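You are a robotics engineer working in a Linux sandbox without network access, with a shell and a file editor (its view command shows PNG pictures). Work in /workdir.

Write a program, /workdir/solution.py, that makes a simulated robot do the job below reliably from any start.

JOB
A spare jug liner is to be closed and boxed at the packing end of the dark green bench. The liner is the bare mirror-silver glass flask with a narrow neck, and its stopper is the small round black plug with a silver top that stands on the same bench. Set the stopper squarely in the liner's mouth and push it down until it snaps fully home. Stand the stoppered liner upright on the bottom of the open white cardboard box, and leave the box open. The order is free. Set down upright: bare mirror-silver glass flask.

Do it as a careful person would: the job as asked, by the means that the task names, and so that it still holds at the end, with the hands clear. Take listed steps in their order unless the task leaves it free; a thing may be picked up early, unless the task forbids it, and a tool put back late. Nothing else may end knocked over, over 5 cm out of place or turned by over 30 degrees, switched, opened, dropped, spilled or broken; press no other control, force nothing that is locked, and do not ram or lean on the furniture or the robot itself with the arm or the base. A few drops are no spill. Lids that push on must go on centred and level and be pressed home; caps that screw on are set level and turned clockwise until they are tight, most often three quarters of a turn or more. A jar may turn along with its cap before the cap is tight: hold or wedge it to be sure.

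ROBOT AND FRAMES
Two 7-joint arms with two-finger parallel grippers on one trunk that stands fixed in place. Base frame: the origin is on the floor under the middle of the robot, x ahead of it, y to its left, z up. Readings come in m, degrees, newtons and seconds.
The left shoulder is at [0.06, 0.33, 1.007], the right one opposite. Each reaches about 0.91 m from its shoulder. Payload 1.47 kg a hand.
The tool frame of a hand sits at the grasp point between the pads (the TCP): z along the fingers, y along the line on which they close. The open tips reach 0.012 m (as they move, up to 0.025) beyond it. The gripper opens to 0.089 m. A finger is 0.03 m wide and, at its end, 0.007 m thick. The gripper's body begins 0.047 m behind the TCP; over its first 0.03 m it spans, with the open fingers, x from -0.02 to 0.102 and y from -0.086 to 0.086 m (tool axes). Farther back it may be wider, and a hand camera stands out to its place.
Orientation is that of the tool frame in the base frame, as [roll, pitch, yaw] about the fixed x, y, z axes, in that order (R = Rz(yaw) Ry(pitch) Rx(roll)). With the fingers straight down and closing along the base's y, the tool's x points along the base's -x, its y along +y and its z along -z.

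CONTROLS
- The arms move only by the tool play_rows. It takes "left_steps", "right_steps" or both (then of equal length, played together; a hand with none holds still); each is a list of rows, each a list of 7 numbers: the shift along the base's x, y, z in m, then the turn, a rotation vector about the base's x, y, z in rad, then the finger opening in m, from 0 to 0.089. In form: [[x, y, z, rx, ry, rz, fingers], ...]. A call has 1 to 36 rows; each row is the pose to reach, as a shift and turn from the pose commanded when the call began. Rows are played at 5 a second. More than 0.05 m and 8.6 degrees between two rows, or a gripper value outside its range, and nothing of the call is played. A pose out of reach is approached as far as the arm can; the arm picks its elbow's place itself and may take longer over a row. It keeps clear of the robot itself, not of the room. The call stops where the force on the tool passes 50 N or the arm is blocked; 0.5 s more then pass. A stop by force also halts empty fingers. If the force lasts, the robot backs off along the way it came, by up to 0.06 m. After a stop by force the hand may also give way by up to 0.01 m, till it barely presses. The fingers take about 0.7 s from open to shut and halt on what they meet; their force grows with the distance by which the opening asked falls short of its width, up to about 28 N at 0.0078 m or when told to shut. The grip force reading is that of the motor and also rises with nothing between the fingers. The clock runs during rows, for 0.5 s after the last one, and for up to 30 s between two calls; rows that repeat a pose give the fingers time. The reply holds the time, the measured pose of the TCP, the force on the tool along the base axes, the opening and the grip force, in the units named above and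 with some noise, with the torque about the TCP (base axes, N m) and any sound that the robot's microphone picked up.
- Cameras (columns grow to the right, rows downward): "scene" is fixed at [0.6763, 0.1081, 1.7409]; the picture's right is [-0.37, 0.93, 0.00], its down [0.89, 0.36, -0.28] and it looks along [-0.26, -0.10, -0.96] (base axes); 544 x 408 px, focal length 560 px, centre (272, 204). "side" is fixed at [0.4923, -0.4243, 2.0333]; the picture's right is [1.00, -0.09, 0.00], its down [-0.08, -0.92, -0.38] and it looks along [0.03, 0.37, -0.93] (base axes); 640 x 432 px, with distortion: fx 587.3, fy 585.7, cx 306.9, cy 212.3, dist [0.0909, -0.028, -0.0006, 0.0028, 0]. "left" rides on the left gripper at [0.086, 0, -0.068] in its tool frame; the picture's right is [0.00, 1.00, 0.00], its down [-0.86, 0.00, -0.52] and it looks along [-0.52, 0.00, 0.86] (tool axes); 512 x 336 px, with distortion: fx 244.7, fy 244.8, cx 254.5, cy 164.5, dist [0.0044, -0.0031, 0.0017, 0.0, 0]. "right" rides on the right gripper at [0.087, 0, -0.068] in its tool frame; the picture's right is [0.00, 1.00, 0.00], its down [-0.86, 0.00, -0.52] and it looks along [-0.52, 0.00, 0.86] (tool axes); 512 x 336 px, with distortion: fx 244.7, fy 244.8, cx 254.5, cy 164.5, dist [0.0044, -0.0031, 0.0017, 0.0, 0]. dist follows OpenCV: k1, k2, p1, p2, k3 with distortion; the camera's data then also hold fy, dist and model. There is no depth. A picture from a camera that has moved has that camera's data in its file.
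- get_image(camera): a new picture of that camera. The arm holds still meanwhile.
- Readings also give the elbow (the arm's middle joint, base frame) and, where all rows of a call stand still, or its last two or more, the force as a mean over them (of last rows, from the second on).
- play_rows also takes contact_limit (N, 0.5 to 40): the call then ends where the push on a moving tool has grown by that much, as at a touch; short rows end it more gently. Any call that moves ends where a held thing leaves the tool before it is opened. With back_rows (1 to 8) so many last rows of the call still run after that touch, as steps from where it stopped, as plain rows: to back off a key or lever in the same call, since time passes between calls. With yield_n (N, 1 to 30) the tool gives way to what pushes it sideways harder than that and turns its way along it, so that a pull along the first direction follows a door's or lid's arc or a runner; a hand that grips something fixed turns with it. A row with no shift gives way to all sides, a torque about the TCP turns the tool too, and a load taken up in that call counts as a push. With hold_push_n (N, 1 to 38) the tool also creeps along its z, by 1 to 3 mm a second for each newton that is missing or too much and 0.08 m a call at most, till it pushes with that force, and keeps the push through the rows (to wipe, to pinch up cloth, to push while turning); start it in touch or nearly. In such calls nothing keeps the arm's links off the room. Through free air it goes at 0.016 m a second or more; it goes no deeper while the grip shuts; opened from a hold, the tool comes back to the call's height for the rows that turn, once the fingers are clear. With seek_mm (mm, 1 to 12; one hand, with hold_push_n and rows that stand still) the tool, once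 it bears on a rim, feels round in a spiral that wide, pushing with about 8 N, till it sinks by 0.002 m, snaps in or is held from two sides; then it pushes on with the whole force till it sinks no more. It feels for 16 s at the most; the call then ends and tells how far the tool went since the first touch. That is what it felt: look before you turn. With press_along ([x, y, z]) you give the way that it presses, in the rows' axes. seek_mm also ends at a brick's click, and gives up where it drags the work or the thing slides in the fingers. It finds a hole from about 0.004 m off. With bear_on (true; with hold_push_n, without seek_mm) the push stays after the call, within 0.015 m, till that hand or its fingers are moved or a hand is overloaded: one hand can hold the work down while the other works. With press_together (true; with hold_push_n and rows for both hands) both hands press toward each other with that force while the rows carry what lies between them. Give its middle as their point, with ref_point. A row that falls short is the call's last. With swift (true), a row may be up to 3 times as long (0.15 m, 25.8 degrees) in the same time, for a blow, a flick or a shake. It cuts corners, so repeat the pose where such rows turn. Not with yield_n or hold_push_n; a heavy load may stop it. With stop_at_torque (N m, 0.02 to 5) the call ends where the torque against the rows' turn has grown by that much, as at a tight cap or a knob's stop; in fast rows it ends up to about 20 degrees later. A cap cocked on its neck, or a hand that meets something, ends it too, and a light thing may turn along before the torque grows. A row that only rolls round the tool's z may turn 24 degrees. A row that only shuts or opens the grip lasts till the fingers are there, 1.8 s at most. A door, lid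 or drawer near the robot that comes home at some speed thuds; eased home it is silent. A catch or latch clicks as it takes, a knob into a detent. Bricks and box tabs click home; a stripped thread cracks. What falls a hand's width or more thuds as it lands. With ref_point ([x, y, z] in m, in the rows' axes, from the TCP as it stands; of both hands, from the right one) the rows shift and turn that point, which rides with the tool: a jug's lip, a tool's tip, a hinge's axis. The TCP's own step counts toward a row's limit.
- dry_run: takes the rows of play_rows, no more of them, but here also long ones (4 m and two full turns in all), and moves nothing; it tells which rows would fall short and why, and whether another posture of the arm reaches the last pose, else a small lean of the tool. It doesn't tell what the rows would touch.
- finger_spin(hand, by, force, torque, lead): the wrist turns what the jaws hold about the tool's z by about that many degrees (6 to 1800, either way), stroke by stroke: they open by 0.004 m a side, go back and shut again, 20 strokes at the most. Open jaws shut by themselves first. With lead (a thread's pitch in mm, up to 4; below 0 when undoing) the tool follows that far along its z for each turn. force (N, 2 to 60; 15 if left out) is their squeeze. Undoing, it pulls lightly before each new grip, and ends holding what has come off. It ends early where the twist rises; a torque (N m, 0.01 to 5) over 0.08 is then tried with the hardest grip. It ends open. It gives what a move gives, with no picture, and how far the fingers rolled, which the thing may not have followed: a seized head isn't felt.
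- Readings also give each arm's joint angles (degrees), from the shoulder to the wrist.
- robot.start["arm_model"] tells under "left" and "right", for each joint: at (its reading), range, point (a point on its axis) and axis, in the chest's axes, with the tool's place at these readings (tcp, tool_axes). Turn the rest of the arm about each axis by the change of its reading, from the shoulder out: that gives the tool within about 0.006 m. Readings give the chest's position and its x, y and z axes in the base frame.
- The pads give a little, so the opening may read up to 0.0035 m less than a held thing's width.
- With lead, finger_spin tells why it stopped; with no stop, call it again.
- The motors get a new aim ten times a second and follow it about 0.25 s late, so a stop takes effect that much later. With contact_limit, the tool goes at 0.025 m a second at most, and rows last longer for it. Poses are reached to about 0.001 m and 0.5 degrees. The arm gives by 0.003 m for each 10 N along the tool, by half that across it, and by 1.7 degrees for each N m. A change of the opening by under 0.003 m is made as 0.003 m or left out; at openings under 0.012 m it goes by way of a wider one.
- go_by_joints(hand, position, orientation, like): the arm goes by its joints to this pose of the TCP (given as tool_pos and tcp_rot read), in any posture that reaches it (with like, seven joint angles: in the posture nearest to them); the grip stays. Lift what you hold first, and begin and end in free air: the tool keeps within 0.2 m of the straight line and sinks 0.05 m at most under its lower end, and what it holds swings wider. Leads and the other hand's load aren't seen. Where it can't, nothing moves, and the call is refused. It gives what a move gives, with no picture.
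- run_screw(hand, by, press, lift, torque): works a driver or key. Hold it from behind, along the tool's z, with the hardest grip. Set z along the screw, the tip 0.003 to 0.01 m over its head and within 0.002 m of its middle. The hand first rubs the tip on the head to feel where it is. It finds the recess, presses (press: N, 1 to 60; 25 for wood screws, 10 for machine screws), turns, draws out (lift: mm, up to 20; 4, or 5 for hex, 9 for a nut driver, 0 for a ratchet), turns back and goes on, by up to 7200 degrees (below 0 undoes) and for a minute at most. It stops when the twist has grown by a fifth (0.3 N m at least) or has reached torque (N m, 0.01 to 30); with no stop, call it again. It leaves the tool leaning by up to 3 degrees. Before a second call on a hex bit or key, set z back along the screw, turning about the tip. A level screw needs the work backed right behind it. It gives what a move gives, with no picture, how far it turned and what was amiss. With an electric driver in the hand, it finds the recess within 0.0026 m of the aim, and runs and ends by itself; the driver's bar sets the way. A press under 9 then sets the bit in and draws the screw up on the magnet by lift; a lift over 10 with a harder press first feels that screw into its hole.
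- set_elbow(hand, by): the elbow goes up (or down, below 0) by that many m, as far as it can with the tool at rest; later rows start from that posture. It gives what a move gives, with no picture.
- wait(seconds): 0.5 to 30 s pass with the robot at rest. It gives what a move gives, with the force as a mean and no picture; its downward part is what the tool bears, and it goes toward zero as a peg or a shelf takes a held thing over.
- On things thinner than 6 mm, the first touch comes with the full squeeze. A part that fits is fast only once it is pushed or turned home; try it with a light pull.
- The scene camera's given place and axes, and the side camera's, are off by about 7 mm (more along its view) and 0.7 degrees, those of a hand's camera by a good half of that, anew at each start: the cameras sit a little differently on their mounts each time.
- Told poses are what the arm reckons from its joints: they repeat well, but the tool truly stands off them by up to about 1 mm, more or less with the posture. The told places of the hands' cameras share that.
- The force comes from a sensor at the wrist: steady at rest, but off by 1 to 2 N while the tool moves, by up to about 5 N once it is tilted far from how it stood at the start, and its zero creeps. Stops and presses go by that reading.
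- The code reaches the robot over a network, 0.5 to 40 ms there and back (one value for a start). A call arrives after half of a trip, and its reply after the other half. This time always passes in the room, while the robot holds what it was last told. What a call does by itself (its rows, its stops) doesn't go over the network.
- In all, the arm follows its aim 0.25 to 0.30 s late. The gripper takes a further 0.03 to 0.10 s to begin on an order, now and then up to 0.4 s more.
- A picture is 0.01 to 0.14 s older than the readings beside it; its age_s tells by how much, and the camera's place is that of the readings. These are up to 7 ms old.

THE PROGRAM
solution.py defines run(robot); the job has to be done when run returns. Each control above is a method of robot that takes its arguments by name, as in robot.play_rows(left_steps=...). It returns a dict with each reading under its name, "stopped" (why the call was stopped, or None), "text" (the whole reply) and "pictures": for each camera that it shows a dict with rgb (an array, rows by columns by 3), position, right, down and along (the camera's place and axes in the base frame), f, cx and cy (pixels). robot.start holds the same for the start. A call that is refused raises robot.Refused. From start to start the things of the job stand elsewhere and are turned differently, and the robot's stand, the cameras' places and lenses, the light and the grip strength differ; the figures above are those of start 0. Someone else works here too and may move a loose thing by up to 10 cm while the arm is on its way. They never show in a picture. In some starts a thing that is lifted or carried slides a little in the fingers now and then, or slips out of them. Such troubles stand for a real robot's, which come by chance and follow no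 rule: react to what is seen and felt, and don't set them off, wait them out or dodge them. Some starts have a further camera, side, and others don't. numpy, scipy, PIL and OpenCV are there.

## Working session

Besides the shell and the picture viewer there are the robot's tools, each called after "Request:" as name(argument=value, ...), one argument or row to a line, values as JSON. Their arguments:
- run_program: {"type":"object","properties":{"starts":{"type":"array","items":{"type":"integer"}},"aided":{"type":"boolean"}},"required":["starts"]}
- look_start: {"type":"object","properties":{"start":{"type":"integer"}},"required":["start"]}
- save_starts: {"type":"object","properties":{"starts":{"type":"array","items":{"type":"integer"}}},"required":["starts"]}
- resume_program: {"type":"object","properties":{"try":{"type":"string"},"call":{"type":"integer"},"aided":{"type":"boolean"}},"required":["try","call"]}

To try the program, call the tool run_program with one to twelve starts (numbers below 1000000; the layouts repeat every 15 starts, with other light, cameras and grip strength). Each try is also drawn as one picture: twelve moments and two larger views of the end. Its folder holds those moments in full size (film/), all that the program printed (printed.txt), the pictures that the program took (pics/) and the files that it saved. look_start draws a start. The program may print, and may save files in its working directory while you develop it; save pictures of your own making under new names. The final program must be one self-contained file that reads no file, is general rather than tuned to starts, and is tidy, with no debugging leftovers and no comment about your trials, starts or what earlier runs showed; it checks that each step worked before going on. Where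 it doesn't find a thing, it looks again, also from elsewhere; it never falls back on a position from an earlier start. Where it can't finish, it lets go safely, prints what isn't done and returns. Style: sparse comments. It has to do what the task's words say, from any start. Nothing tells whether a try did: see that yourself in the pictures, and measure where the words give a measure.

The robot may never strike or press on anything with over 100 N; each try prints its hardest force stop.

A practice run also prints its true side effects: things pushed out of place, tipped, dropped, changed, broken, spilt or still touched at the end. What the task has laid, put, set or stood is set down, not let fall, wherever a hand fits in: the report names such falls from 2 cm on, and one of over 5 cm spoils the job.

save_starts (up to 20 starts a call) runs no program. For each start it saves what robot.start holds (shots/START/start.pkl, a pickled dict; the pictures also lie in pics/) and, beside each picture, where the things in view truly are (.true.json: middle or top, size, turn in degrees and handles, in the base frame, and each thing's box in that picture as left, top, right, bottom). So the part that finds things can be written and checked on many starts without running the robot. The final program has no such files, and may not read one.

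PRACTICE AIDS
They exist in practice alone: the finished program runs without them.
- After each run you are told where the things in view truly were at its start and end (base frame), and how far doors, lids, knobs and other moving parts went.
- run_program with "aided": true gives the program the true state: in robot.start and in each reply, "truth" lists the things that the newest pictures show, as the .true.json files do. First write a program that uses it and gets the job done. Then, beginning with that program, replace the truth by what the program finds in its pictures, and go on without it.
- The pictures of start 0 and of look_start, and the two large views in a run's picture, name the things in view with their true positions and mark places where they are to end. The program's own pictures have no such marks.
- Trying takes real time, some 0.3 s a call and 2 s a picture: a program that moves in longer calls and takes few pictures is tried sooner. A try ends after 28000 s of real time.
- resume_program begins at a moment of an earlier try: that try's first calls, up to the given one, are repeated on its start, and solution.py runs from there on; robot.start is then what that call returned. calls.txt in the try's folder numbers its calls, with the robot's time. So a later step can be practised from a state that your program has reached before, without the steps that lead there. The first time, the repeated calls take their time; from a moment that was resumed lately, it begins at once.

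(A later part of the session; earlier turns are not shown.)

```bash
cd /workdir; mkdir -p src; cat > src/a_head.py <<'E'
"""Close a glass jug liner with its stopper and stand it in the open box.

Things are found by matching their known shapes to the pictures. Every grip, view and path is
searched for reach and clearance. The stopper is pressed home on the bench, and the liner is
then carried by it.
"""
import itertools

import cv2
import numpy as np
from scipy import ndimage, optimize, spatial
from scipy.spatial.transform import Rotation

UP = np.array([0.0, 0.0, 1.0])
BENCH = 0.75

# Round things as (radius, height) outlines, and as stacks of (radius, bottom, top) cylinders.
LINER_HEIGHT, RIM_RADIUS = 0.151, 0.0225
LINER_SOLID = [(0.05, 0.0, 0.115), (0.037, 0.115, 0.132), (0.026, 0.132, LINER_HEIGHT)]
STOPPER_HEIGHT, CAP_WIDTH = 0.055, 0.07
STOPPER_SOLID = [(0.016, 0.0, 0.021), (0.028, 0.021, 0.04), (0.035, 0.04, STOPPER_HEIGHT)]
GRIP_HEIGHT = 0.047
SEATED = 0.138

# Box walls as (direction, distance from the middle, half length, height); flaps hinge on top.
BOX_WALLS = [(0, 0.0935, 0.075, 0.215), (90, 0.0735, 0.095, 0.219),
             (180, 0.0935, 0.075, 0.215), (270, 0.0735, 0.095, 0.219)]
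FLAP_LENGTH, BOX_FLOOR = 0.072, 0.003

WIDE = 0.089
CAMERA_MOUNT = np.array([0.086, 0.0, -0.068])
WRIST_REACH, WRIST_BACK, WRIST_OFFSET = 0.634, 0.247, 0.076
UPPER_ARM, FOREARM = 0.2977, 0.3511


class Setback(Exception):
    """A step did not work; the job goes on from a fresh look."""


def unit(v):
    return v / np.maximum(np.linalg.norm(v, axis=-1, keepdims=True), 1e-9)


def heading(degrees):
    a = np.radians(degrees)
    return np.stack([np.cos(a), np.sin(a), np.zeros_like(a)], -1)


def turn(vector):
    return Rotation.from_rotvec(vector).as_matrix()


def grid(*axes):
    return np.array(list(itertools.product(*axes)), float)


E
cat > src/b_world.py <<'E'
# ---------------------------------------------------------------- shapes and clearance

def box_plates(box):
    """Walls, then flaps, as (middle of the lower edge, along, up, half length, height).

    A box is [x, y, yaw, four flap angles].
    """
    walls, flaps = [], []
    for (angle, distance, half, height), flap in zip(BOX_WALLS, np.radians(box[3:])):
        out, along = heading(box[2] + angle), heading(box[2] + angle + 90)
        foot = np.array([box[0], box[1], BENCH]) + distance * out
        walls.append((foot, along, UP, half, height))
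        flaps.append((foot + height * UP, along, np.cos(flap) * UP + np.sin(flap) * out,
                      half, FLAP_LENGTH))
    return walls + flaps


def box_distance(points, box):
    nearest = np.full(points.shape[:-1], np.inf)
    for foot, along, up, half, height in box_plates(box):
        axes = np.stack([along, up, np.cross(along, up)], 1)
        local = points @ axes - (foot + up * height / 2) @ axes
        beyond = np.maximum(np.abs(local) - [half, height / 2, 0], 0)
        nearest = np.minimum(nearest, np.einsum('...i,...i', beyond, beyond))
    return np.sqrt(nearest) - 0.0015


def solid_distance(points, solid, foot, axis):
    height = (points - foot) @ axis
    radius = np.linalg.norm(points - foot - height[..., None] * axis, axis=-1)
    return np.min([np.hypot(np.maximum(radius - r, 0),
                            np.maximum(np.maximum(low - height, height - high), 0))
                   for r, low, high in solid], 0)


class World:
    """Where things are believed to be. The liner and the stopper are (foot, axis)."""

    def __init__(self):
        self.box = self.liner = self.stopper = self.clutter = None

    def distance(self, points, skip=()):
        found = [np.full(points.shape[:-1], 0.1)]
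        if 'bench' not in skip:
            found.append(points[..., 2] - BENCH)
        if self.box is not None and 'box' not in skip:
            found.append(box_distance(points, self.box))
        if self.liner is not None and 'liner' not in skip:
            found.append(solid_distance(points, LINER_SOLID, *self.liner))
        if self.stopper is not None and 'stopper' not in skip:
            found.append(solid_distance(points, STOPPER_SOLID, *self.stopper))
        if self.clutter is not None:
            found.append(self.clutter.query(points, distance_upper_bound=0.1)[0])
        return np.min(found, 0)


def hand_spheres(opening):
    """The hand as rows of [x, y, z, radius] in the tool frame."""
    tip, knuckle_y, knuckle_z = (np.interp(opening, [0, 0.07, WIDE], v) for v in
                                 ([0.025, 0.02, 0.014], [0.045, 0.07, 0.077], [-0.05, -0.056, -0.064]))
    finger = opening / 2 + 0.006
    rows = [(0.092, 0, -0.078, 0.021), (0.07, 0, -0.096, 0.01), (0.05, 0, -0.11, 0.01),
            (-0.038, 0, -0.095, 0.024), (0, 0, -0.07, 0.028), (0, 0, -0.17, 0.043),
            (0, 0, -0.21, 0.043), (0, 0, -0.25, 0.045)]
    for s in (-1, 1):
        rows += [(x, s * finger, tip - back, 0.008) for x in (-0.009, 0.009)
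                 for back in (0.006, 0.022, 0.038)]
        rows += [(0, s * knuckle_y, knuckle_z, 0.011),
                 (0, s * (knuckle_y + finger) / 2, (knuckle_z + tip - 0.04) / 2, 0.013),
                 (0, s * 0.027, -0.07, 0.029), (0, s * 0.021, -0.1, 0.034), (0, s * 0.013, -0.133, 0.039),
                 (0.015, s * 0.042, -0.056, 0.012), (-0.015, s * 0.042, -0.056, 0.012)]
    return np.array(rows)


def load_spheres(foot, axis, with_liner):
    """The stopper, and the liner under it, as spheres; foot and axis are the stopper's."""
    side = unit(np.cross(axis, [0, 1, 0]))
    rows = [(*(foot + 0.013 * axis), 0.019), (*(foot + 0.034 * axis), 0.03)]
    for a in np.radians(range(0, 360, 45)):
        out = np.cos(a) * side + np.sin(a) * np.cross(axis, side)
        rows.append((*(foot + 0.047 * axis + 0.025 * out), 0.012))
    if with_liner:
        rows += [(*(foot + (h - SEATED) * axis), r) for h, r in
                 ((0.046, 0.05), (0.068, 0.051), (0.09, 0.049), (0.122, 0.033))]
    return np.array(rows)


E
cat > src/c_hand.py <<'E'
# ---------------------------------------------------------------- arms

class Hand:
    """One arm. A pose is [x, y, z, yaw, tilt] of a point that rides with the tool.

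    Tilt is about the closing line. A pose out of reach leans toward the shoulder about that point.
    """

    def __init__(self, robot, name, world):
        self.robot, self.name, self.world = robot, name, world
        self.side = 1 if name == 'left' else -1
        self.reading = dict(robot.start)
        self.shoulder = (np.array(self.reading['chest position'])
                         + self.reading['arm_model'][name]['point'][0])
        self.aim = self.measured()
        self.opening = WIDE
        self.point, self.load = np.zeros(3), None
        x_axis = self.aim[1][:, 0]
        self.pose = np.array([*self.aim[0], np.degrees(np.arctan2(-x_axis[1], -x_axis[0])), 0.0])

    def read(self, key):
        return np.array(self.reading[f'{self.name}_{key}'])

    def measured(self):
        return self.read('tool_pos'), Rotation.from_euler('xyz', self.read('tcp_rot'), degrees=True).as_matrix()

    def bearing(self, place):
        return np.degrees(np.arctan2(*(np.asarray(place)[..., :2] - self.shoulder[:2]).T[::-1]))

    def yaws(self, place, step=15):
        """The yaws that the last joint allows over this place."""
        return self.bearing(place) + self.side * np.arange(35, 336, step)

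    def wrist(self, tcp, axes):
        along = axes[..., 2]
        flange = tcp - WRIST_BACK * along
        home = self.shoulder - flange
        return flange + WRIST_OFFSET * unit(home - np.sum(home * along, -1, keepdims=True) * along)

    def frames(self, poses, point=None):
        """The TCPs, tool axes, leans and wrist distances of these poses."""
        poses = np.atleast_2d(poses)
        point = self.point if point is None else point
        place = poses[:, :3]
        angles = np.column_stack([180 - poses[:, 4], poses[:, 3]])
        upright = Rotation.from_euler('yz', angles, degrees=True).as_matrix()
        hinge = np.cross(unit((place - self.shoulder) * [1, 1, 0]), UP)

        def leaned(rows, lean):
            axes = turn(hinge[rows] * np.radians(lean)[:, None]) @ upright[rows]
            tcp = place[rows] - axes @ point
            return tcp, axes, np.linalg.norm(self.wrist(tcp, axes) - self.shoulder, axis=1)

        every, lean = np.arange(len(poses)), np.zeros(len(poses))
        far = every[leaned(every, lean)[2] > WRIST_REACH]
        if len(far):
            low, high = np.zeros(len(far)), np.full(len(far), 40.0)
            for _ in range(7):
                middle = (low + high) / 2
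                short = leaned(far, middle)[2] > WRIST_REACH
                low, high = np.where(short, middle, low), np.where(short, high, middle)
            lean[far] = high
        tcp, axes, stretch = leaned(every, lean)
        return tcp, axes, lean, stretch

    def forearm(self, tcp, axes):
        """Three points from the wrist toward a raised elbow."""
        wrist = self.wrist(tcp, axes)
        span = np.linalg.norm(wrist - self.shoulder, axis=1, keepdims=True)
        along = (wrist - self.shoulder) / span
        part = (span ** 2 + UPPER_ARM ** 2 - FOREARM ** 2) / (2 * span)
        elbow = (self.shoulder + part * along
                 + np.sqrt(np.maximum(UPPER_ARM ** 2 - part ** 2, 0)) * unit(UP - along[:, 2:] * along))
        return np.stack([wrist + k * (elbow - wrist) for k in (0, 0.25, 0.5)], 1)

    def clearance(self, tcp, axes, spheres, skip=()):
        centres = tcp[:, None] + spheres[:, :3] @ axes.transpose(0, 2, 1)
        return (self.world.distance(centres, skip) - spheres[:, 3]).min(1)

    def room(self, poses, skip=(), point=None, load=None, opening=None):
        """Clearance (below 0 where out of reach), lean and wrist distance at each pose."""
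        tcp, axes, lean, stretch = self.frames(poses, point)
        load = self.load if load is None else load
        opening = opening or (WIDE if load is None else CAP_WIDTH)
        free = np.minimum(self.clearance(tcp, axes, hand_spheres(opening), skip),
                          self.world.distance(self.forearm(tcp, axes), skip).min(1) - 0.06)
        if load is not None:
            free = np.minimum(free, self.clearance(tcp, axes, load, (*skip, 'bench')))
        reachable = (stretch <= WRIST_REACH + 0.002) & (stretch > 0.25)
        return np.where(reachable, free, -0.1), lean, stretch

    def set_point(self, point):
        self.point = np.array(point, float)
        self.pose[:3] = self.aim[0] + self.aim[1] @ self.point

    def play(self, tcps, axes, **options):
        """Send these frames as the rows of one call; tell whether it ran to its end."""
        turns = Rotation.from_matrix(np.array(axes) @ self.aim[1].T).as_rotvec()
        rows = np.column_stack([np.array(tcps) - self.aim[0], turns, np.full(len(turns), self.opening)])
        self.reading.update({'heard': None, **self.robot.play_rows(**{f'{self.name}_steps': rows.tolist()}, **options)})
        stopped = self.reading['stopped']
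        self.aim = self.measured() if stopped else (np.array(tcps[-1]), np.array(axes[-1]))
        return not stopped

    def follow(self, path, step=0.035, twist=7.0, **options):
        """Move through these poses; tell whether the last one was reached."""
        corners = [self.pose, *np.atleast_2d(path)]
        fine = np.concatenate([np.linspace(a, b, 300) for a, b in zip(corners, corners[1:])])
        tcp, axes = self.frames(fine)[:2]
        tcp, axes = np.vstack([[self.aim[0]], tcp]), np.vstack([[self.aim[1]], axes])
        angle = np.degrees(Rotation.from_matrix(axes[1:] @ axes[:-1].transpose(0, 2, 1)).magnitude())
        effort = np.cumsum(np.maximum(np.linalg.norm(np.diff(tcp, axis=0), axis=1) / step, angle / twist))
        count = int(np.ceil(effort[-1])) + 1
        marks = np.interp(np.arange(1, count + 2), [0, 1, count, count + 1],
                          [0, 0.5 / count, 1 - 0.5 / count, 1]) * effort[-1]
        picks = np.minimum(np.searchsorted(effort, marks), len(fine) - 1)
        picks[-1] = len(fine) - 1
        swept = np.cumsum(angle)[picks]
        parts = max(int(np.ceil(len(picks) / 36)), int(np.ceil(swept[-1] / 150)))
        while any(np.ptp(s) > 160 for s in np.array_split(swept, parts)):
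            parts += 1
        for part in np.array_split(picks, parts):
            done = self.play(tcp[part + 1], axes[part + 1], **options)
            here, turned = self.measured()
            if not done or np.linalg.norm(here - self.aim[0]) > 0.006:
                gap = (np.linalg.norm(tcp[1:] - here, axis=1)
                       + 0.05 * np.linalg.norm(axes[1:] - turned, axis=(1, 2)))
                self.aim, self.pose = (here, turned), fine[gap.argmin()].copy()
                self.set_point(self.point)
                return False
            self.pose = fine[part[-1]].copy()
        return True

    def route(self, goal, skip=()):
        """The shortest of a family of up-back-and-over paths that stays clear, with its clearance."""
        start, goal = self.pose, np.array(goal, float)
        top = max(start[2], goal[2])
        paths = [np.array([start, start, (start + goal) / 2, (start + goal) / 2, goal, goal])]
        for rise, lift, first, last, late in grid((0, 0.05, 0.1, 0.17, 0.25), (0.3, 1), (0, 0.07, 0.15),
                                                  (0, 0.07, 0.15), (0, 1)):
            a, b, c, d = start.copy(), start.copy(), goal.copy(), goal.copy()
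            b[2] = c[2] = top + rise
            a[2], d[2] = a[2] + lift * (b[2] - a[2]), d[2] + lift * (c[2] - d[2])
            b[:2] -= first * heading(self.bearing(start))[:2]
            c[:2] -= last * heading(self.bearing(goal))[:2]
            if late and first + last == 0:
                continue
            if late:
                b[0] = c[0] = min(b[0], c[0])
            paths.append(np.array([start, a, b, c, d, goal]))
        lengths = [np.linalg.norm(np.diff(p[:, :3], axis=0), axis=1).sum() for p in paths]
        wanted = min(0.025, self.room([start, goal], skip)[0].min() - 0.003)
        best = (-np.inf, None)
        for index in np.argsort(lengths, kind='stable'):
            path = paths[index]
            counts = [2 + int(np.linalg.norm((b - a) * [1, 1, 1, 0.002, 0.004]) / 0.012)
                      for a, b in zip(path, path[1:])]
            free = self.room(np.concatenate([np.linspace(a, b, n) for a, b, n in
                                             zip(path, path[1:], counts)]), skip)[0].min()
            if free > best[0] + 0.001:
                best = (free, path[1:])
            if free >= wanted:
                break
        return best[1], best[0], wanted

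    def travel(self, goal, skip=(), **options):
        path, free, wanted = self.route(goal, skip)
        if free < min(wanted, 0.004):
            raise Setback(f'the {self.name} hand has no clear way')
        if not self.follow(path, **options):
            raise Setback(f'the {self.name} hand was stopped on its way: {self.reading["stopped"]}')

    def fingers(self, opening, rows=3):
        self.opening = opening
        self.play([self.aim[0]] * rows, [self.aim[1]] * rows)

    def force(self):
        self.reading.update(self.robot.wait(seconds=0.6))
        return self.read('mean force')

    def holds_cap(self):
        return self.opening == 0 and abs(self.read('opening') - CAP_WIDTH) < 0.005

    def park(self):
        self.travel([0.33, 0.33 * self.side, 1.15, 70 * self.side, 0])


E
cat > src/d_plan.py <<'E'
# ---------------------------------------------------------------- choosing grips and views

def tool_axes(tilt):
    return turn([0, np.radians(180 - tilt), 0])


def best_station(hand, places, tilt, rises, level, skip, near, **carried):
    """The best pose at one of these places, judged along the way straight up from it.

    Up to the rise `level` the tool may not lean. Gives (merit, pose, clearance).
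    """
    poses = np.array([[*place, yaw, tilt] for place in places for yaw in hand.yaws(places[0])])
    column = np.repeat(poses[:, None], len(rises), 1)
    column[..., 2] += rises
    free, lean, stretch = (v.reshape(len(poses), -1) for v in hand.room(column.reshape(-1, 5), skip, **carried))
    low = np.asarray(rises) <= level
    free = np.where(lean[:, low].max(1) > 0, -0.1, free.min(1))
    merit = (np.minimum(free, 0.012) + 0.35 * np.clip(free, 0.012, 0.025)
             + 0.1 * np.minimum(WRIST_REACH - stretch[:, low].max(1), 0.03)
             - 6e-5 * lean.max(1) - 6e-6 * np.abs(poses[:, 3] - near)
             - 0.05 * np.linalg.norm(poses[:, :3] - places[0], axis=1))
    best = merit.argmax()
    return merit[best], poses[best], free[best]


def plan_pick(hand, foot, tilt):
    return best_station(hand, [foot + GRIP_HEIGHT * UP], tilt, [0, 0.02, 0.04, 0.06], 0.02,
                        ('stopper',), hand.pose[3])


def plan_insert(hand, foot, axis, tilt, near):
    """Where the stopper's foot goes into the mouth; foot and axis are in the tool frame."""
    return best_station(hand, [hand.world.liner[0] + SEATED * UP], tilt, [0, 0.02, 0.04, 0.06], 0.03,
                        ('stopper', 'liner'), near, point=foot, load=load_spheres(foot, axis, False), opening=WIDE)


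def plan_boxing(hand, foot, axis, tilt, near):
    """Where the liner's belly goes in the box; foot and axis are the stopper's, in the tool frame."""
    box = hand.world.box
    middle = np.array([box[0], box[1], BENCH + BOX_FLOOR + BELLY])
    places = [middle + a * heading(box[2]) + b * heading(box[2] + 90)
              for a, b in grid((0, -0.012, 0.012, -0.024, 0.024), (0, -0.008, 0.008))]
    return best_station(hand, places, tilt, [0, 0.02, 0.045, 0.07, 0.1, 0.14, 0.18, 0.22, BOX_RISE], 0.01,
                        ('stopper', 'liner'), near, point=foot + (BELLY - SEATED) * axis,
                        load=load_spheres(foot, axis, True), opening=RELEASE)


def plan_transfer(hands, foot, plan_place):
    """The hand and the pose for taking the stopper so that it can also be put where it goes."""
    best = (-np.inf,)
    for hand, tilt in itertools.product(hands, (0, -10, 10, -18, 18, -26, 26, -34)):
        merit, pose, free = plan_pick(hand, foot, tilt)
        cost = 8e-5 * abs(tilt)
        if free > 0 and merit - cost > best[0]:
            axis = tool_axes(tilt).T @ UP
            other, end, other_free = plan_place(hand, -GRIP_HEIGHT * axis, axis, tilt, pose[3])
            if min(merit, other) - cost > best[0]:
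                best = (min(merit, other) - cost, hand, pose, min(free, other_free), end)
    if len(best) == 1 or best[3] < 0.002:
        raise Setback('no grip leaves room for the hand')
    log('transfer', best[1].name, best[2].round(3), best[4].round(3), 'free', round(best[3], 4))
    return best[1], best[2]


def plan_view(hand, target, distance, yaw, skip=()):
    """A pose near this yaw from which the hand's camera has a free view of the target."""
    options = grid(hand.yaws(target, 20), (0, -15, 15, 30, 45), (12, 22, 34), (1, 1.25, 1.6))
    if hand.load is not None:
        options = options[options[:, 2] < 25]
    aside = np.radians(options[:, 2])
    sight = np.column_stack([-np.sin(aside), 0 * aside, np.cos(aside)]) * (distance * options[:, 3:])
    axes = Rotation.from_euler('yz', np.column_stack([180 - options[:, 1], options[:, 0]]), degrees=True).as_matrix()
    place = target + np.einsum('nij,nj->ni', axes, hand.point - CAMERA_MOUNT - sight)
    poses = np.column_stack([place, options[:, :2]])
    free, lean, _ = hand.room(poses)
    toward = np.einsum('nij,nj->ni', axes, -sight)
    rays = target + toward[:, None] * np.linspace(0.15, 1, 14)[:, None]
    open_view = hand.world.distance(rays, ('bench', 'liner', 'stopper', *skip)).min(1)
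    slant = np.degrees(np.arccos(unit(toward)[:, 2]))
    cost = (np.abs(options[:, 0] - yaw) + 1.5 * np.abs(options[:, 1]) + np.abs(options[:, 2] - 22)
            + 3 * np.maximum(slant - 30, 0) + 100 * (options[:, 3] - 1)
            + 8000 * np.maximum(0.025 - open_view, 0) + 5000 * np.maximum(0.03 - free, 0))
    cost[(free < 0.012) | (lean > 0)] = np.inf
    if not np.isfinite(cost.min()):
        raise Setback(f'the {hand.name} hand cannot get a view')
    return poses[cost.argmin()]


E
sed -i 's/^SEATED = 0.138/SEATED, BELLY = 0.138, 0.07/; s/^WIDE = 0.089/WIDE, RELEASE = 0.089, 0.082/; s/^FLAP_LENGTH, BOX_FLOOR = 0.072, 0.003/FLAP_LENGTH, BOX_FLOOR, BOX_RISE = 0.072, 0.003, 0.26/' src/a_head.py
cat > src/z_aided.py <<'E'
import pickle, time
def log(*a): print(*a)

class Spy:
    def __init__(s, robot):
        s.r, s.start, s.Refused, s.n, s.seen = robot, robot.start, robot.Refused, 0, {}
        s.note(robot.start, 'start')
    def note(s, r, name):
        s.last = {**getattr(s, 'last', {}), **r}
        for t in r.get('truth', []):
            if t['name'] in ('bare glass liner', 'jug stopper', 'jug box'):
                o = s.seen.get(t['name'])
                if o and (np.linalg.norm(np.subtract(o['centre'], t['centre'])) > 0.004 or abs(o['tilt']-t['tilt'])>3):
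                    print('   truth', s.n, name, t['name'], t['centre'], t['tilt'], t['yaw'], 'L', s.last['left_tool_pos'], 'R', s.last['right_tool_pos'])
            s.seen[t['name']] = t
        if r.get('heard') or r.get('stopped'): print('   call', s.n, name, r.get('heard'), str(r.get('stopped'))[:90])
    def __getattr__(s, name):
        def f(**k):
            r = getattr(s.r, name)(**k); s.n += 1; s.note(r, name); return r
        return f

class Job:
    def __init__(s, robot):
        s.robot = robot; s.world = World(); s.hands = [Hand(robot, n, s.world) for n in ('left', 'right')]; s.pics=[]
    def look(s, cam, tag):
        r = s.robot.get_image(camera=cam)
        s.pics.append(dict(tag=tag, cam=cam, pic=r['pictures'][cam], truth=dict(s.robot.seen), state={k: v for k, v in s.robot.last.items() if k not in ('pictures', 'truth','text')}))
        s.update()
    def update(s):
        T = s.robot.seen; w = s.world
        b = T['jug box']; w.box = np.array([*b['centre'][:2], b['yaw'], 40, 35, 40, 25.])
        if 'jug box back flap' in T and np.dot(np.subtract(T['jug box back flap']['centre'], b['centre']), heading(b['yaw'] + 90.)) > 0: w.box[[4, 6]] = 25, 35
        for n, k in (('liner', 'bare glass liner'), ('stopper', 'jug stopper')):
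            t = T[k]; setattr(w, n, (np.array([*t['centre'][:2], t['foot_top_z'][0]]), UP))
            if t['tilt'] > 8 and not any(h.load is not None for h in s.hands): raise RuntimeError('tipped ' + n)
    def pick(s, hand, pose, with_liner):
        w = s.world
        for k in range(3):
            foot = w.stopper[0].copy()
            hand.travel(plan_view(hand, foot + 0.05 * UP, 0.15, pose[3])); s.look(hand.name, 'cap_last')
            if np.linalg.norm(w.stopper[0] - foot) > 0.01: raise Setback('moved')
            break
        hand.travel(pose + [0, 0, 0.05, 0, 0], ('stopper',)); s.look(hand.name, 'cap_hover')
        if np.linalg.norm(w.stopper[0] - foot) > 0.005: raise Setback('moved')
        hand.follow(pose, step=0.012, contact_limit=4)
        hand.fingers(0.0); s.look(hand.name, 'gripped')
        if not hand.holds_cap(): raise Setback('missed')
        axis = tool_axes(pose[4]).T @ UP; foot = -GRIP_HEIGHT * axis
        f0 = hand.force()
        hand.set_point(foot + (BELLY - SEATED) * axis * with_liner); hand.load = load_spheres(foot, axis, with_liner)
        ok = hand.follow(hand.pose + [0, 0, 0.015, 0, 0], step=0.006)
        print('weight', f0 - hand.force(), hand.read('opening'), hand.read('grip_force'))
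        if not ok: raise Setback('lost')
        return foot, axis
    def stopper(s):
        w = s.world
        hand, pose = plan_transfer(s.hands, w.stopper[0], plan_insert)
        rim = w.liner[0] + LINER_HEIGHT * UP
        for yaw in hand.yaws(rim)[[2, 9, 16]]:
            hand.travel(plan_view(hand, rim, 0.16, yaw)); s.look(hand.name, 'rim')
            if np.linalg.norm(w.liner[0] + LINER_HEIGHT * UP - rim) > 0.005: raise Setback('moved')
        foot, axis = s.pick(hand, pose, False)
        for k in range(3):
            rim = w.liner[0] + LINER_HEIGHT * UP
            _, end, free = plan_insert(hand, foot, axis, pose[4], hand.pose[3])
            if free < 0.002: raise Setback('no room')
            w.stopper = None
            hand.travel(plan_view(hand, rim, 0.185, end[3])); s.look(hand.name, 'rim_held')
            if np.linalg.norm(w.liner[0] + LINER_HEIGHT * UP - rim) < 0.003: break
        w.stopper = None
        hand.travel(end + [0, 0, 0.03, 0, 0], ('liner',)); s.look(hand.name, 'insert_hover')
        hand.follow(end - [0, 0, 0.01, 0, 0], step=0.003, contact_limit=3)
        print('contact', hand.pose[2] - end[2])
        p0, R0 = hand.measured(); f0 = hand.force()
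        for k in range(10):
            p, R = hand.measured()
            shift = (p0 - p) * [1, 1, 0] - 0.003 * UP
            hand.play([hand.aim[0] + shift] * 3, [R0 @ R.T @ hand.aim[1]] * 3)
            print('  push', (hand.measured()[0] - p0).round(4), (hand.read('mean force') - f0).round(1), hand.reading['heard'])
            if hand.reading['heard']: break
        p = hand.measured()[0]; goal = np.array([p0[0], p0[1], p[2]])
        hand.play([(hand.aim[0] + goal) / 2, goal, goal], [hand.aim[1], R0, R0]); hand.set_point(hand.point)
        s.look(hand.name, 'pressed')
        s.release(hand, WIDE)
        s.closed = True
    def release(s, hand, opening):
        hand.fingers(opening, 4); hand.load = None; hand.set_point([0, 0, 0])
        hand.follow(hand.pose + [0, 0, 0.06, 0, 0], step=0.012); s.look(hand.name, 'released')
    def boxing(s):
        w = s.world
        hand, pose = plan_transfer(s.hands, w.stopper[0], plan_boxing)
        other = s.hands[1 - s.hands.index(hand)]; other.park()
        mid = np.array([*w.box[:2], BENCH + 0.22])
        for yaw in hand.yaws(mid)[[2, 12]]:
            hand.travel(plan_view(hand, mid, 0.3, yaw, ('box',))); s.look(hand.name, 'box')
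        foot, axis = s.pick(hand, pose, True)
        for k in range(3):
            box = w.box.copy()
            _, end, free = plan_boxing(hand, foot, axis, pose[4], hand.pose[3])
            hand.travel(end + [0, 0, BOX_RISE, 0, 0], ('liner', 'stopper'), step=0.025, twist=5)
            s.look(hand.name, 'box_held'); s.look('scene', 'box_held')
            if np.linalg.norm(w.box[:2] - box[:2]) < 0.003: break
        hand.follow(end + [0, 0, 0.015, 0, 0], step=0.015, twist=3)
        s.look(hand.name, 'box_in')
        hand.follow(end - [0, 0, 0.01, 0, 0], step=0.003, contact_limit=3)
        print('contact', hand.pose[2] - end[2], hand.force())
        s.release(hand, RELEASE)
        hand.follow(hand.pose + [0, 0, 0.08, 0, 0], step=0.02); hand.opening = WIDE; s.look(hand.name, 'boxed')
        s.done = True
    def survey(s):
        for h in s.hands:
            if h.pose[2] < 1.15: h.follow([*h.pose[:2], 1.15, *h.pose[3:]])
            h.park()
        s.look('scene', 'survey'); 
        if 'side' in s.robot.start['pictures']: s.look('side', 'survey')
        for h in s.hands:
            h.travel([0.44, 0.2 * h.side, 1.22, 20 * h.side, -12]); s.look(h.name, 'survey')
            if h.side < 0: h.park()

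def run(robot):
    j = Job(Spy(robot)); j.closed = j.done = False; j.update()
    try:
        for k in range(6):
            try:
                j.survey()
                if not j.closed: j.stopper()
                j.boxing(); break
            except Setback as e:
                print('SETBACK', e)
                for h in j.hands:
                    if h.load is not None or h.opening == 0:
                        j.look(h.name, 'setback'); j.look('scene', 'setback')
                        if h.holds_cap(): raise RuntimeError('holding')
                        h.load = None; h.set_point([0, 0, 0]); h.fingers(WIDE)
        for h in j.hands: h.park()
        j.look('scene', 'end')
    except RuntimeError as e: print('GAVE UP', e)
    finally:
        pickle.dump(j.pics, open('pics.pkl', 'wb')); print('cpu', time.process_time())
E
cat src/a_head.py src/b_world.py src/c_hand.py src/d_plan.py src/z_aided.py > solution.py
cat > dev/plantest.py <<'E'
import sys,pickle,json,glob,time; sys.path.insert(0,'.')
from solution import *
class R: pass
for s in range(15):
    r=R(); r.start=pickle.load(open(f'shots/{s}/start.pkl','rb')); r.seen={}
    for f in glob.glob(f'shots/{s}/pics/*.true.json'):
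        for t in json.load(open(f))['things']: r.seen[t['name']]=t
    j=Job(r); j.update(); w=j.world; t=time.time(); print(s,w.box[:3])
    try:
        plan_transfer(j.hands,w.stopper[0],plan_insert)
        w.stopper=(w.liner[0]+SEATED*UP,UP)
        plan_transfer(j.hands,w.stopper[0],plan_boxing)
    except Setback as e: print(e)
    print('  t',round(time.time()-t,1))
E
python3 dev/plantest.py
```

```text
0 [  0.606  -0.138 128.   ]
transfer left [  0.6     0.24    0.797 235.538   0.   ] [6.11000e-01 1.19000e-01 8.88000e-01 2.39046e+02 0.00000e+00] free 0.0242
transfer right [ 6.11000e-01  1.19000e-01  9.35000e-01 -1.30824e+02 -1.00000e+01] [   0.606   -0.138    0.823 -105.626  -10.   ] free 0.0187
  t 0.9
1 [   0.693   -0.263 -120.   ]
transfer left [  0.6     0.14    0.797  45.612 -10.   ] [ 6.0800e-01  1.8000e-02  8.8800e-01  5.0341e+01 -1.0000e+01] free 0.0241
transfer right [ 6.0800e-01  1.8000e-02  9.3500e-01 -6.2578e+01 -1.0000e+01] [  0.693  -0.263   0.823 -58.957 -10.   ] free 0.0179
  t 1.3
2 [  0.685  -0.228 160.   ]
transfer left [ 0.6    0.24   0.797 25.529  0.   ] [ 0.552  0.036  0.888 19.136  0.   ] free 0.031
transfer right [  0.552   0.036   0.935 -13.367 -10.   ] [   0.685   -0.228    0.823 -145.741  -10.   ] free 0.0192
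  t 1.3
3 [  0.596  -0.22  -74.   ]
transfer left [ 0.6    0.19   0.797 35.468  0.   ] [ 0.576  0.051  0.888 36.605  0.   ] free 0.0296
transfer right [ 5.7600e-01  5.1000e-02  9.3500e-01 -5.8564e+01 -1.0000e+01] [  0.596  -0.22    0.823 -23.405 -10.   ] free 0.0162
  t 1.3
4 [  0.538  -0.24  -70.   ]
transfer left [ 0.55   0.19   0.797 19.058  0.   ] [5.6500e-01 1.4000e-02 8.8800e-01 3.2969e+01 0.0000e+00] free 0.031
transfer right [ 5.6500e-01  1.4000e-02  9.3500e-01 -4.5743e+01 -1.0000e+01] [ 5.38000e-01 -2.40000e-01  8.23000e-01 -3.09339e+02 -1.00000e+01] free 0.0189
  t 1.3
5 [  0.549  -0.223 -61.   ]
transfer right [ 0.55   0.14   0.797 -6.199 18.   ] [ 5.1100e-01 -2.3000e-02  8.8800e-01 -4.5762e+01  1.8000e+01] free 0.0245
transfer right [ 5.1100e-01 -2.3000e-02  9.3500e-01 -3.0762e+01  1.0000e+01] [  0.556  -0.219   0.823 -22.66   10.   ] free 0.0083
  t 0.9
6 [  0.619  -0.216 -67.   ]
transfer left [ 0.55   0.24   0.797 24.599  0.   ] [6.0000e-01 2.7000e-02 8.8800e-01 5.0702e+01 0.0000e+00] free 0.0266
transfer right [ 6.00000e-01  2.70000e-02  9.35000e-01 -1.96514e+02 -1.80000e+01] [   0.619   -0.216    0.823 -188.46   -18.   ] free 0.0162
  t 1.3
7 [  0.597  -0.315 -14.   ]
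transfer left [ 0.6    0.14   0.797 15.619 10.   ] [ 0.608 -0.06   0.888 14.566 10.   ] free 0.0296
transfer right [  0.608  -0.06    0.935 -23.775 -10.   ] [  0.597  -0.315   0.823 -63.4   -10.   ] free 0.0159
  t 1.3
8 [ 0.729 -0.223 99.   ]
transfer left [ 0.6    0.24   0.797 25.531  0.   ] [ 0.583  0.077  0.888 24.184  0.   ] free 0.031
transfer right [  0.583   0.077   0.935 -72.127 -10.   ] [   0.729   -0.223    0.823 -205.924  -10.   ] free 0.0199
  t 1.3
9 [  0.675  -0.176 -72.   ]
transfer left [  0.6     0.24    0.797  25.534 -10.   ] [ 5.5300e-01  1.9000e-02  8.8800e-01  6.2744e+01 -1.0000e+01] free 0.0241
transfer right [ 5.5300e-01  1.9000e-02  9.3500e-01 -2.9694e+01  0.0000e+00] [  0.675  -0.176   0.823 -35.937   0.   ] free 0.0123
  t 1.3
10 [  0.702  -0.226 -22.   ]
transfer left [ 0.6    0.24   0.797 25.536  0.   ] [ 0.592  0.069  0.888 23.863  0.   ] free 0.031
transfer right [ 5.9200e-01  6.9000e-02  9.3500e-01 -7.3125e+01 -1.8000e+01] [   0.702   -0.226    0.823 -145.797  -18.   ] free 0.0158
  t 1.3
11 [ 0.646 -0.279 81.   ]
transfer left [ 0.6    0.19   0.797 20.456  0.   ] [ 0.546 -0.02   0.888 14.232  0.   ] free 0.031
transfer right [  0.546  -0.02    0.935  -2.476 -10.   ] [   0.646   -0.279    0.823 -225.036  -10.   ] free 0.019
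  t 1.3
12 [  0.617  -0.202 161.   ]
transfer left [  0.6     0.14    0.797  15.615 -18.   ] [ 5.6400e-01  5.0000e-03  8.8800e-01  4.7184e+01 -1.8000e+01] free 0.0263
transfer right [ 5.64000e-01  5.00000e-03  9.35000e-01 -2.11389e+02 -1.00000e+01] [   0.617   -0.202    0.823 -142.058  -10.   ] free 0.0186
  t 1.3
13 [   0.598   -0.309 -133.   ]
transfer right [ 0.55   0.14   0.797 -6.188  0.   ] [  0.6    -0.054   0.888 -22.924   0.   ] free 0.0259
transfer right [  0.6    -0.054   0.935  -7.924 -10.   ] [  0.598  -0.309   0.823 -77.764 -10.   ] free 0.0201
  t 1.1
14 [  0.689  -0.237 180.   ]
transfer left [  0.6     0.19    0.797  50.475 -18.   ] [  0.601   0.069   0.888  54.254 -18.   ] free 0.0269
transfer right [ 6.0100e-01  6.9000e-02  9.3500e-01 -8.8584e+01 -1.0000e+01] [  0.689  -0.237   0.823 -56.581 -10.   ] free 0.0205
  t 1.4
```

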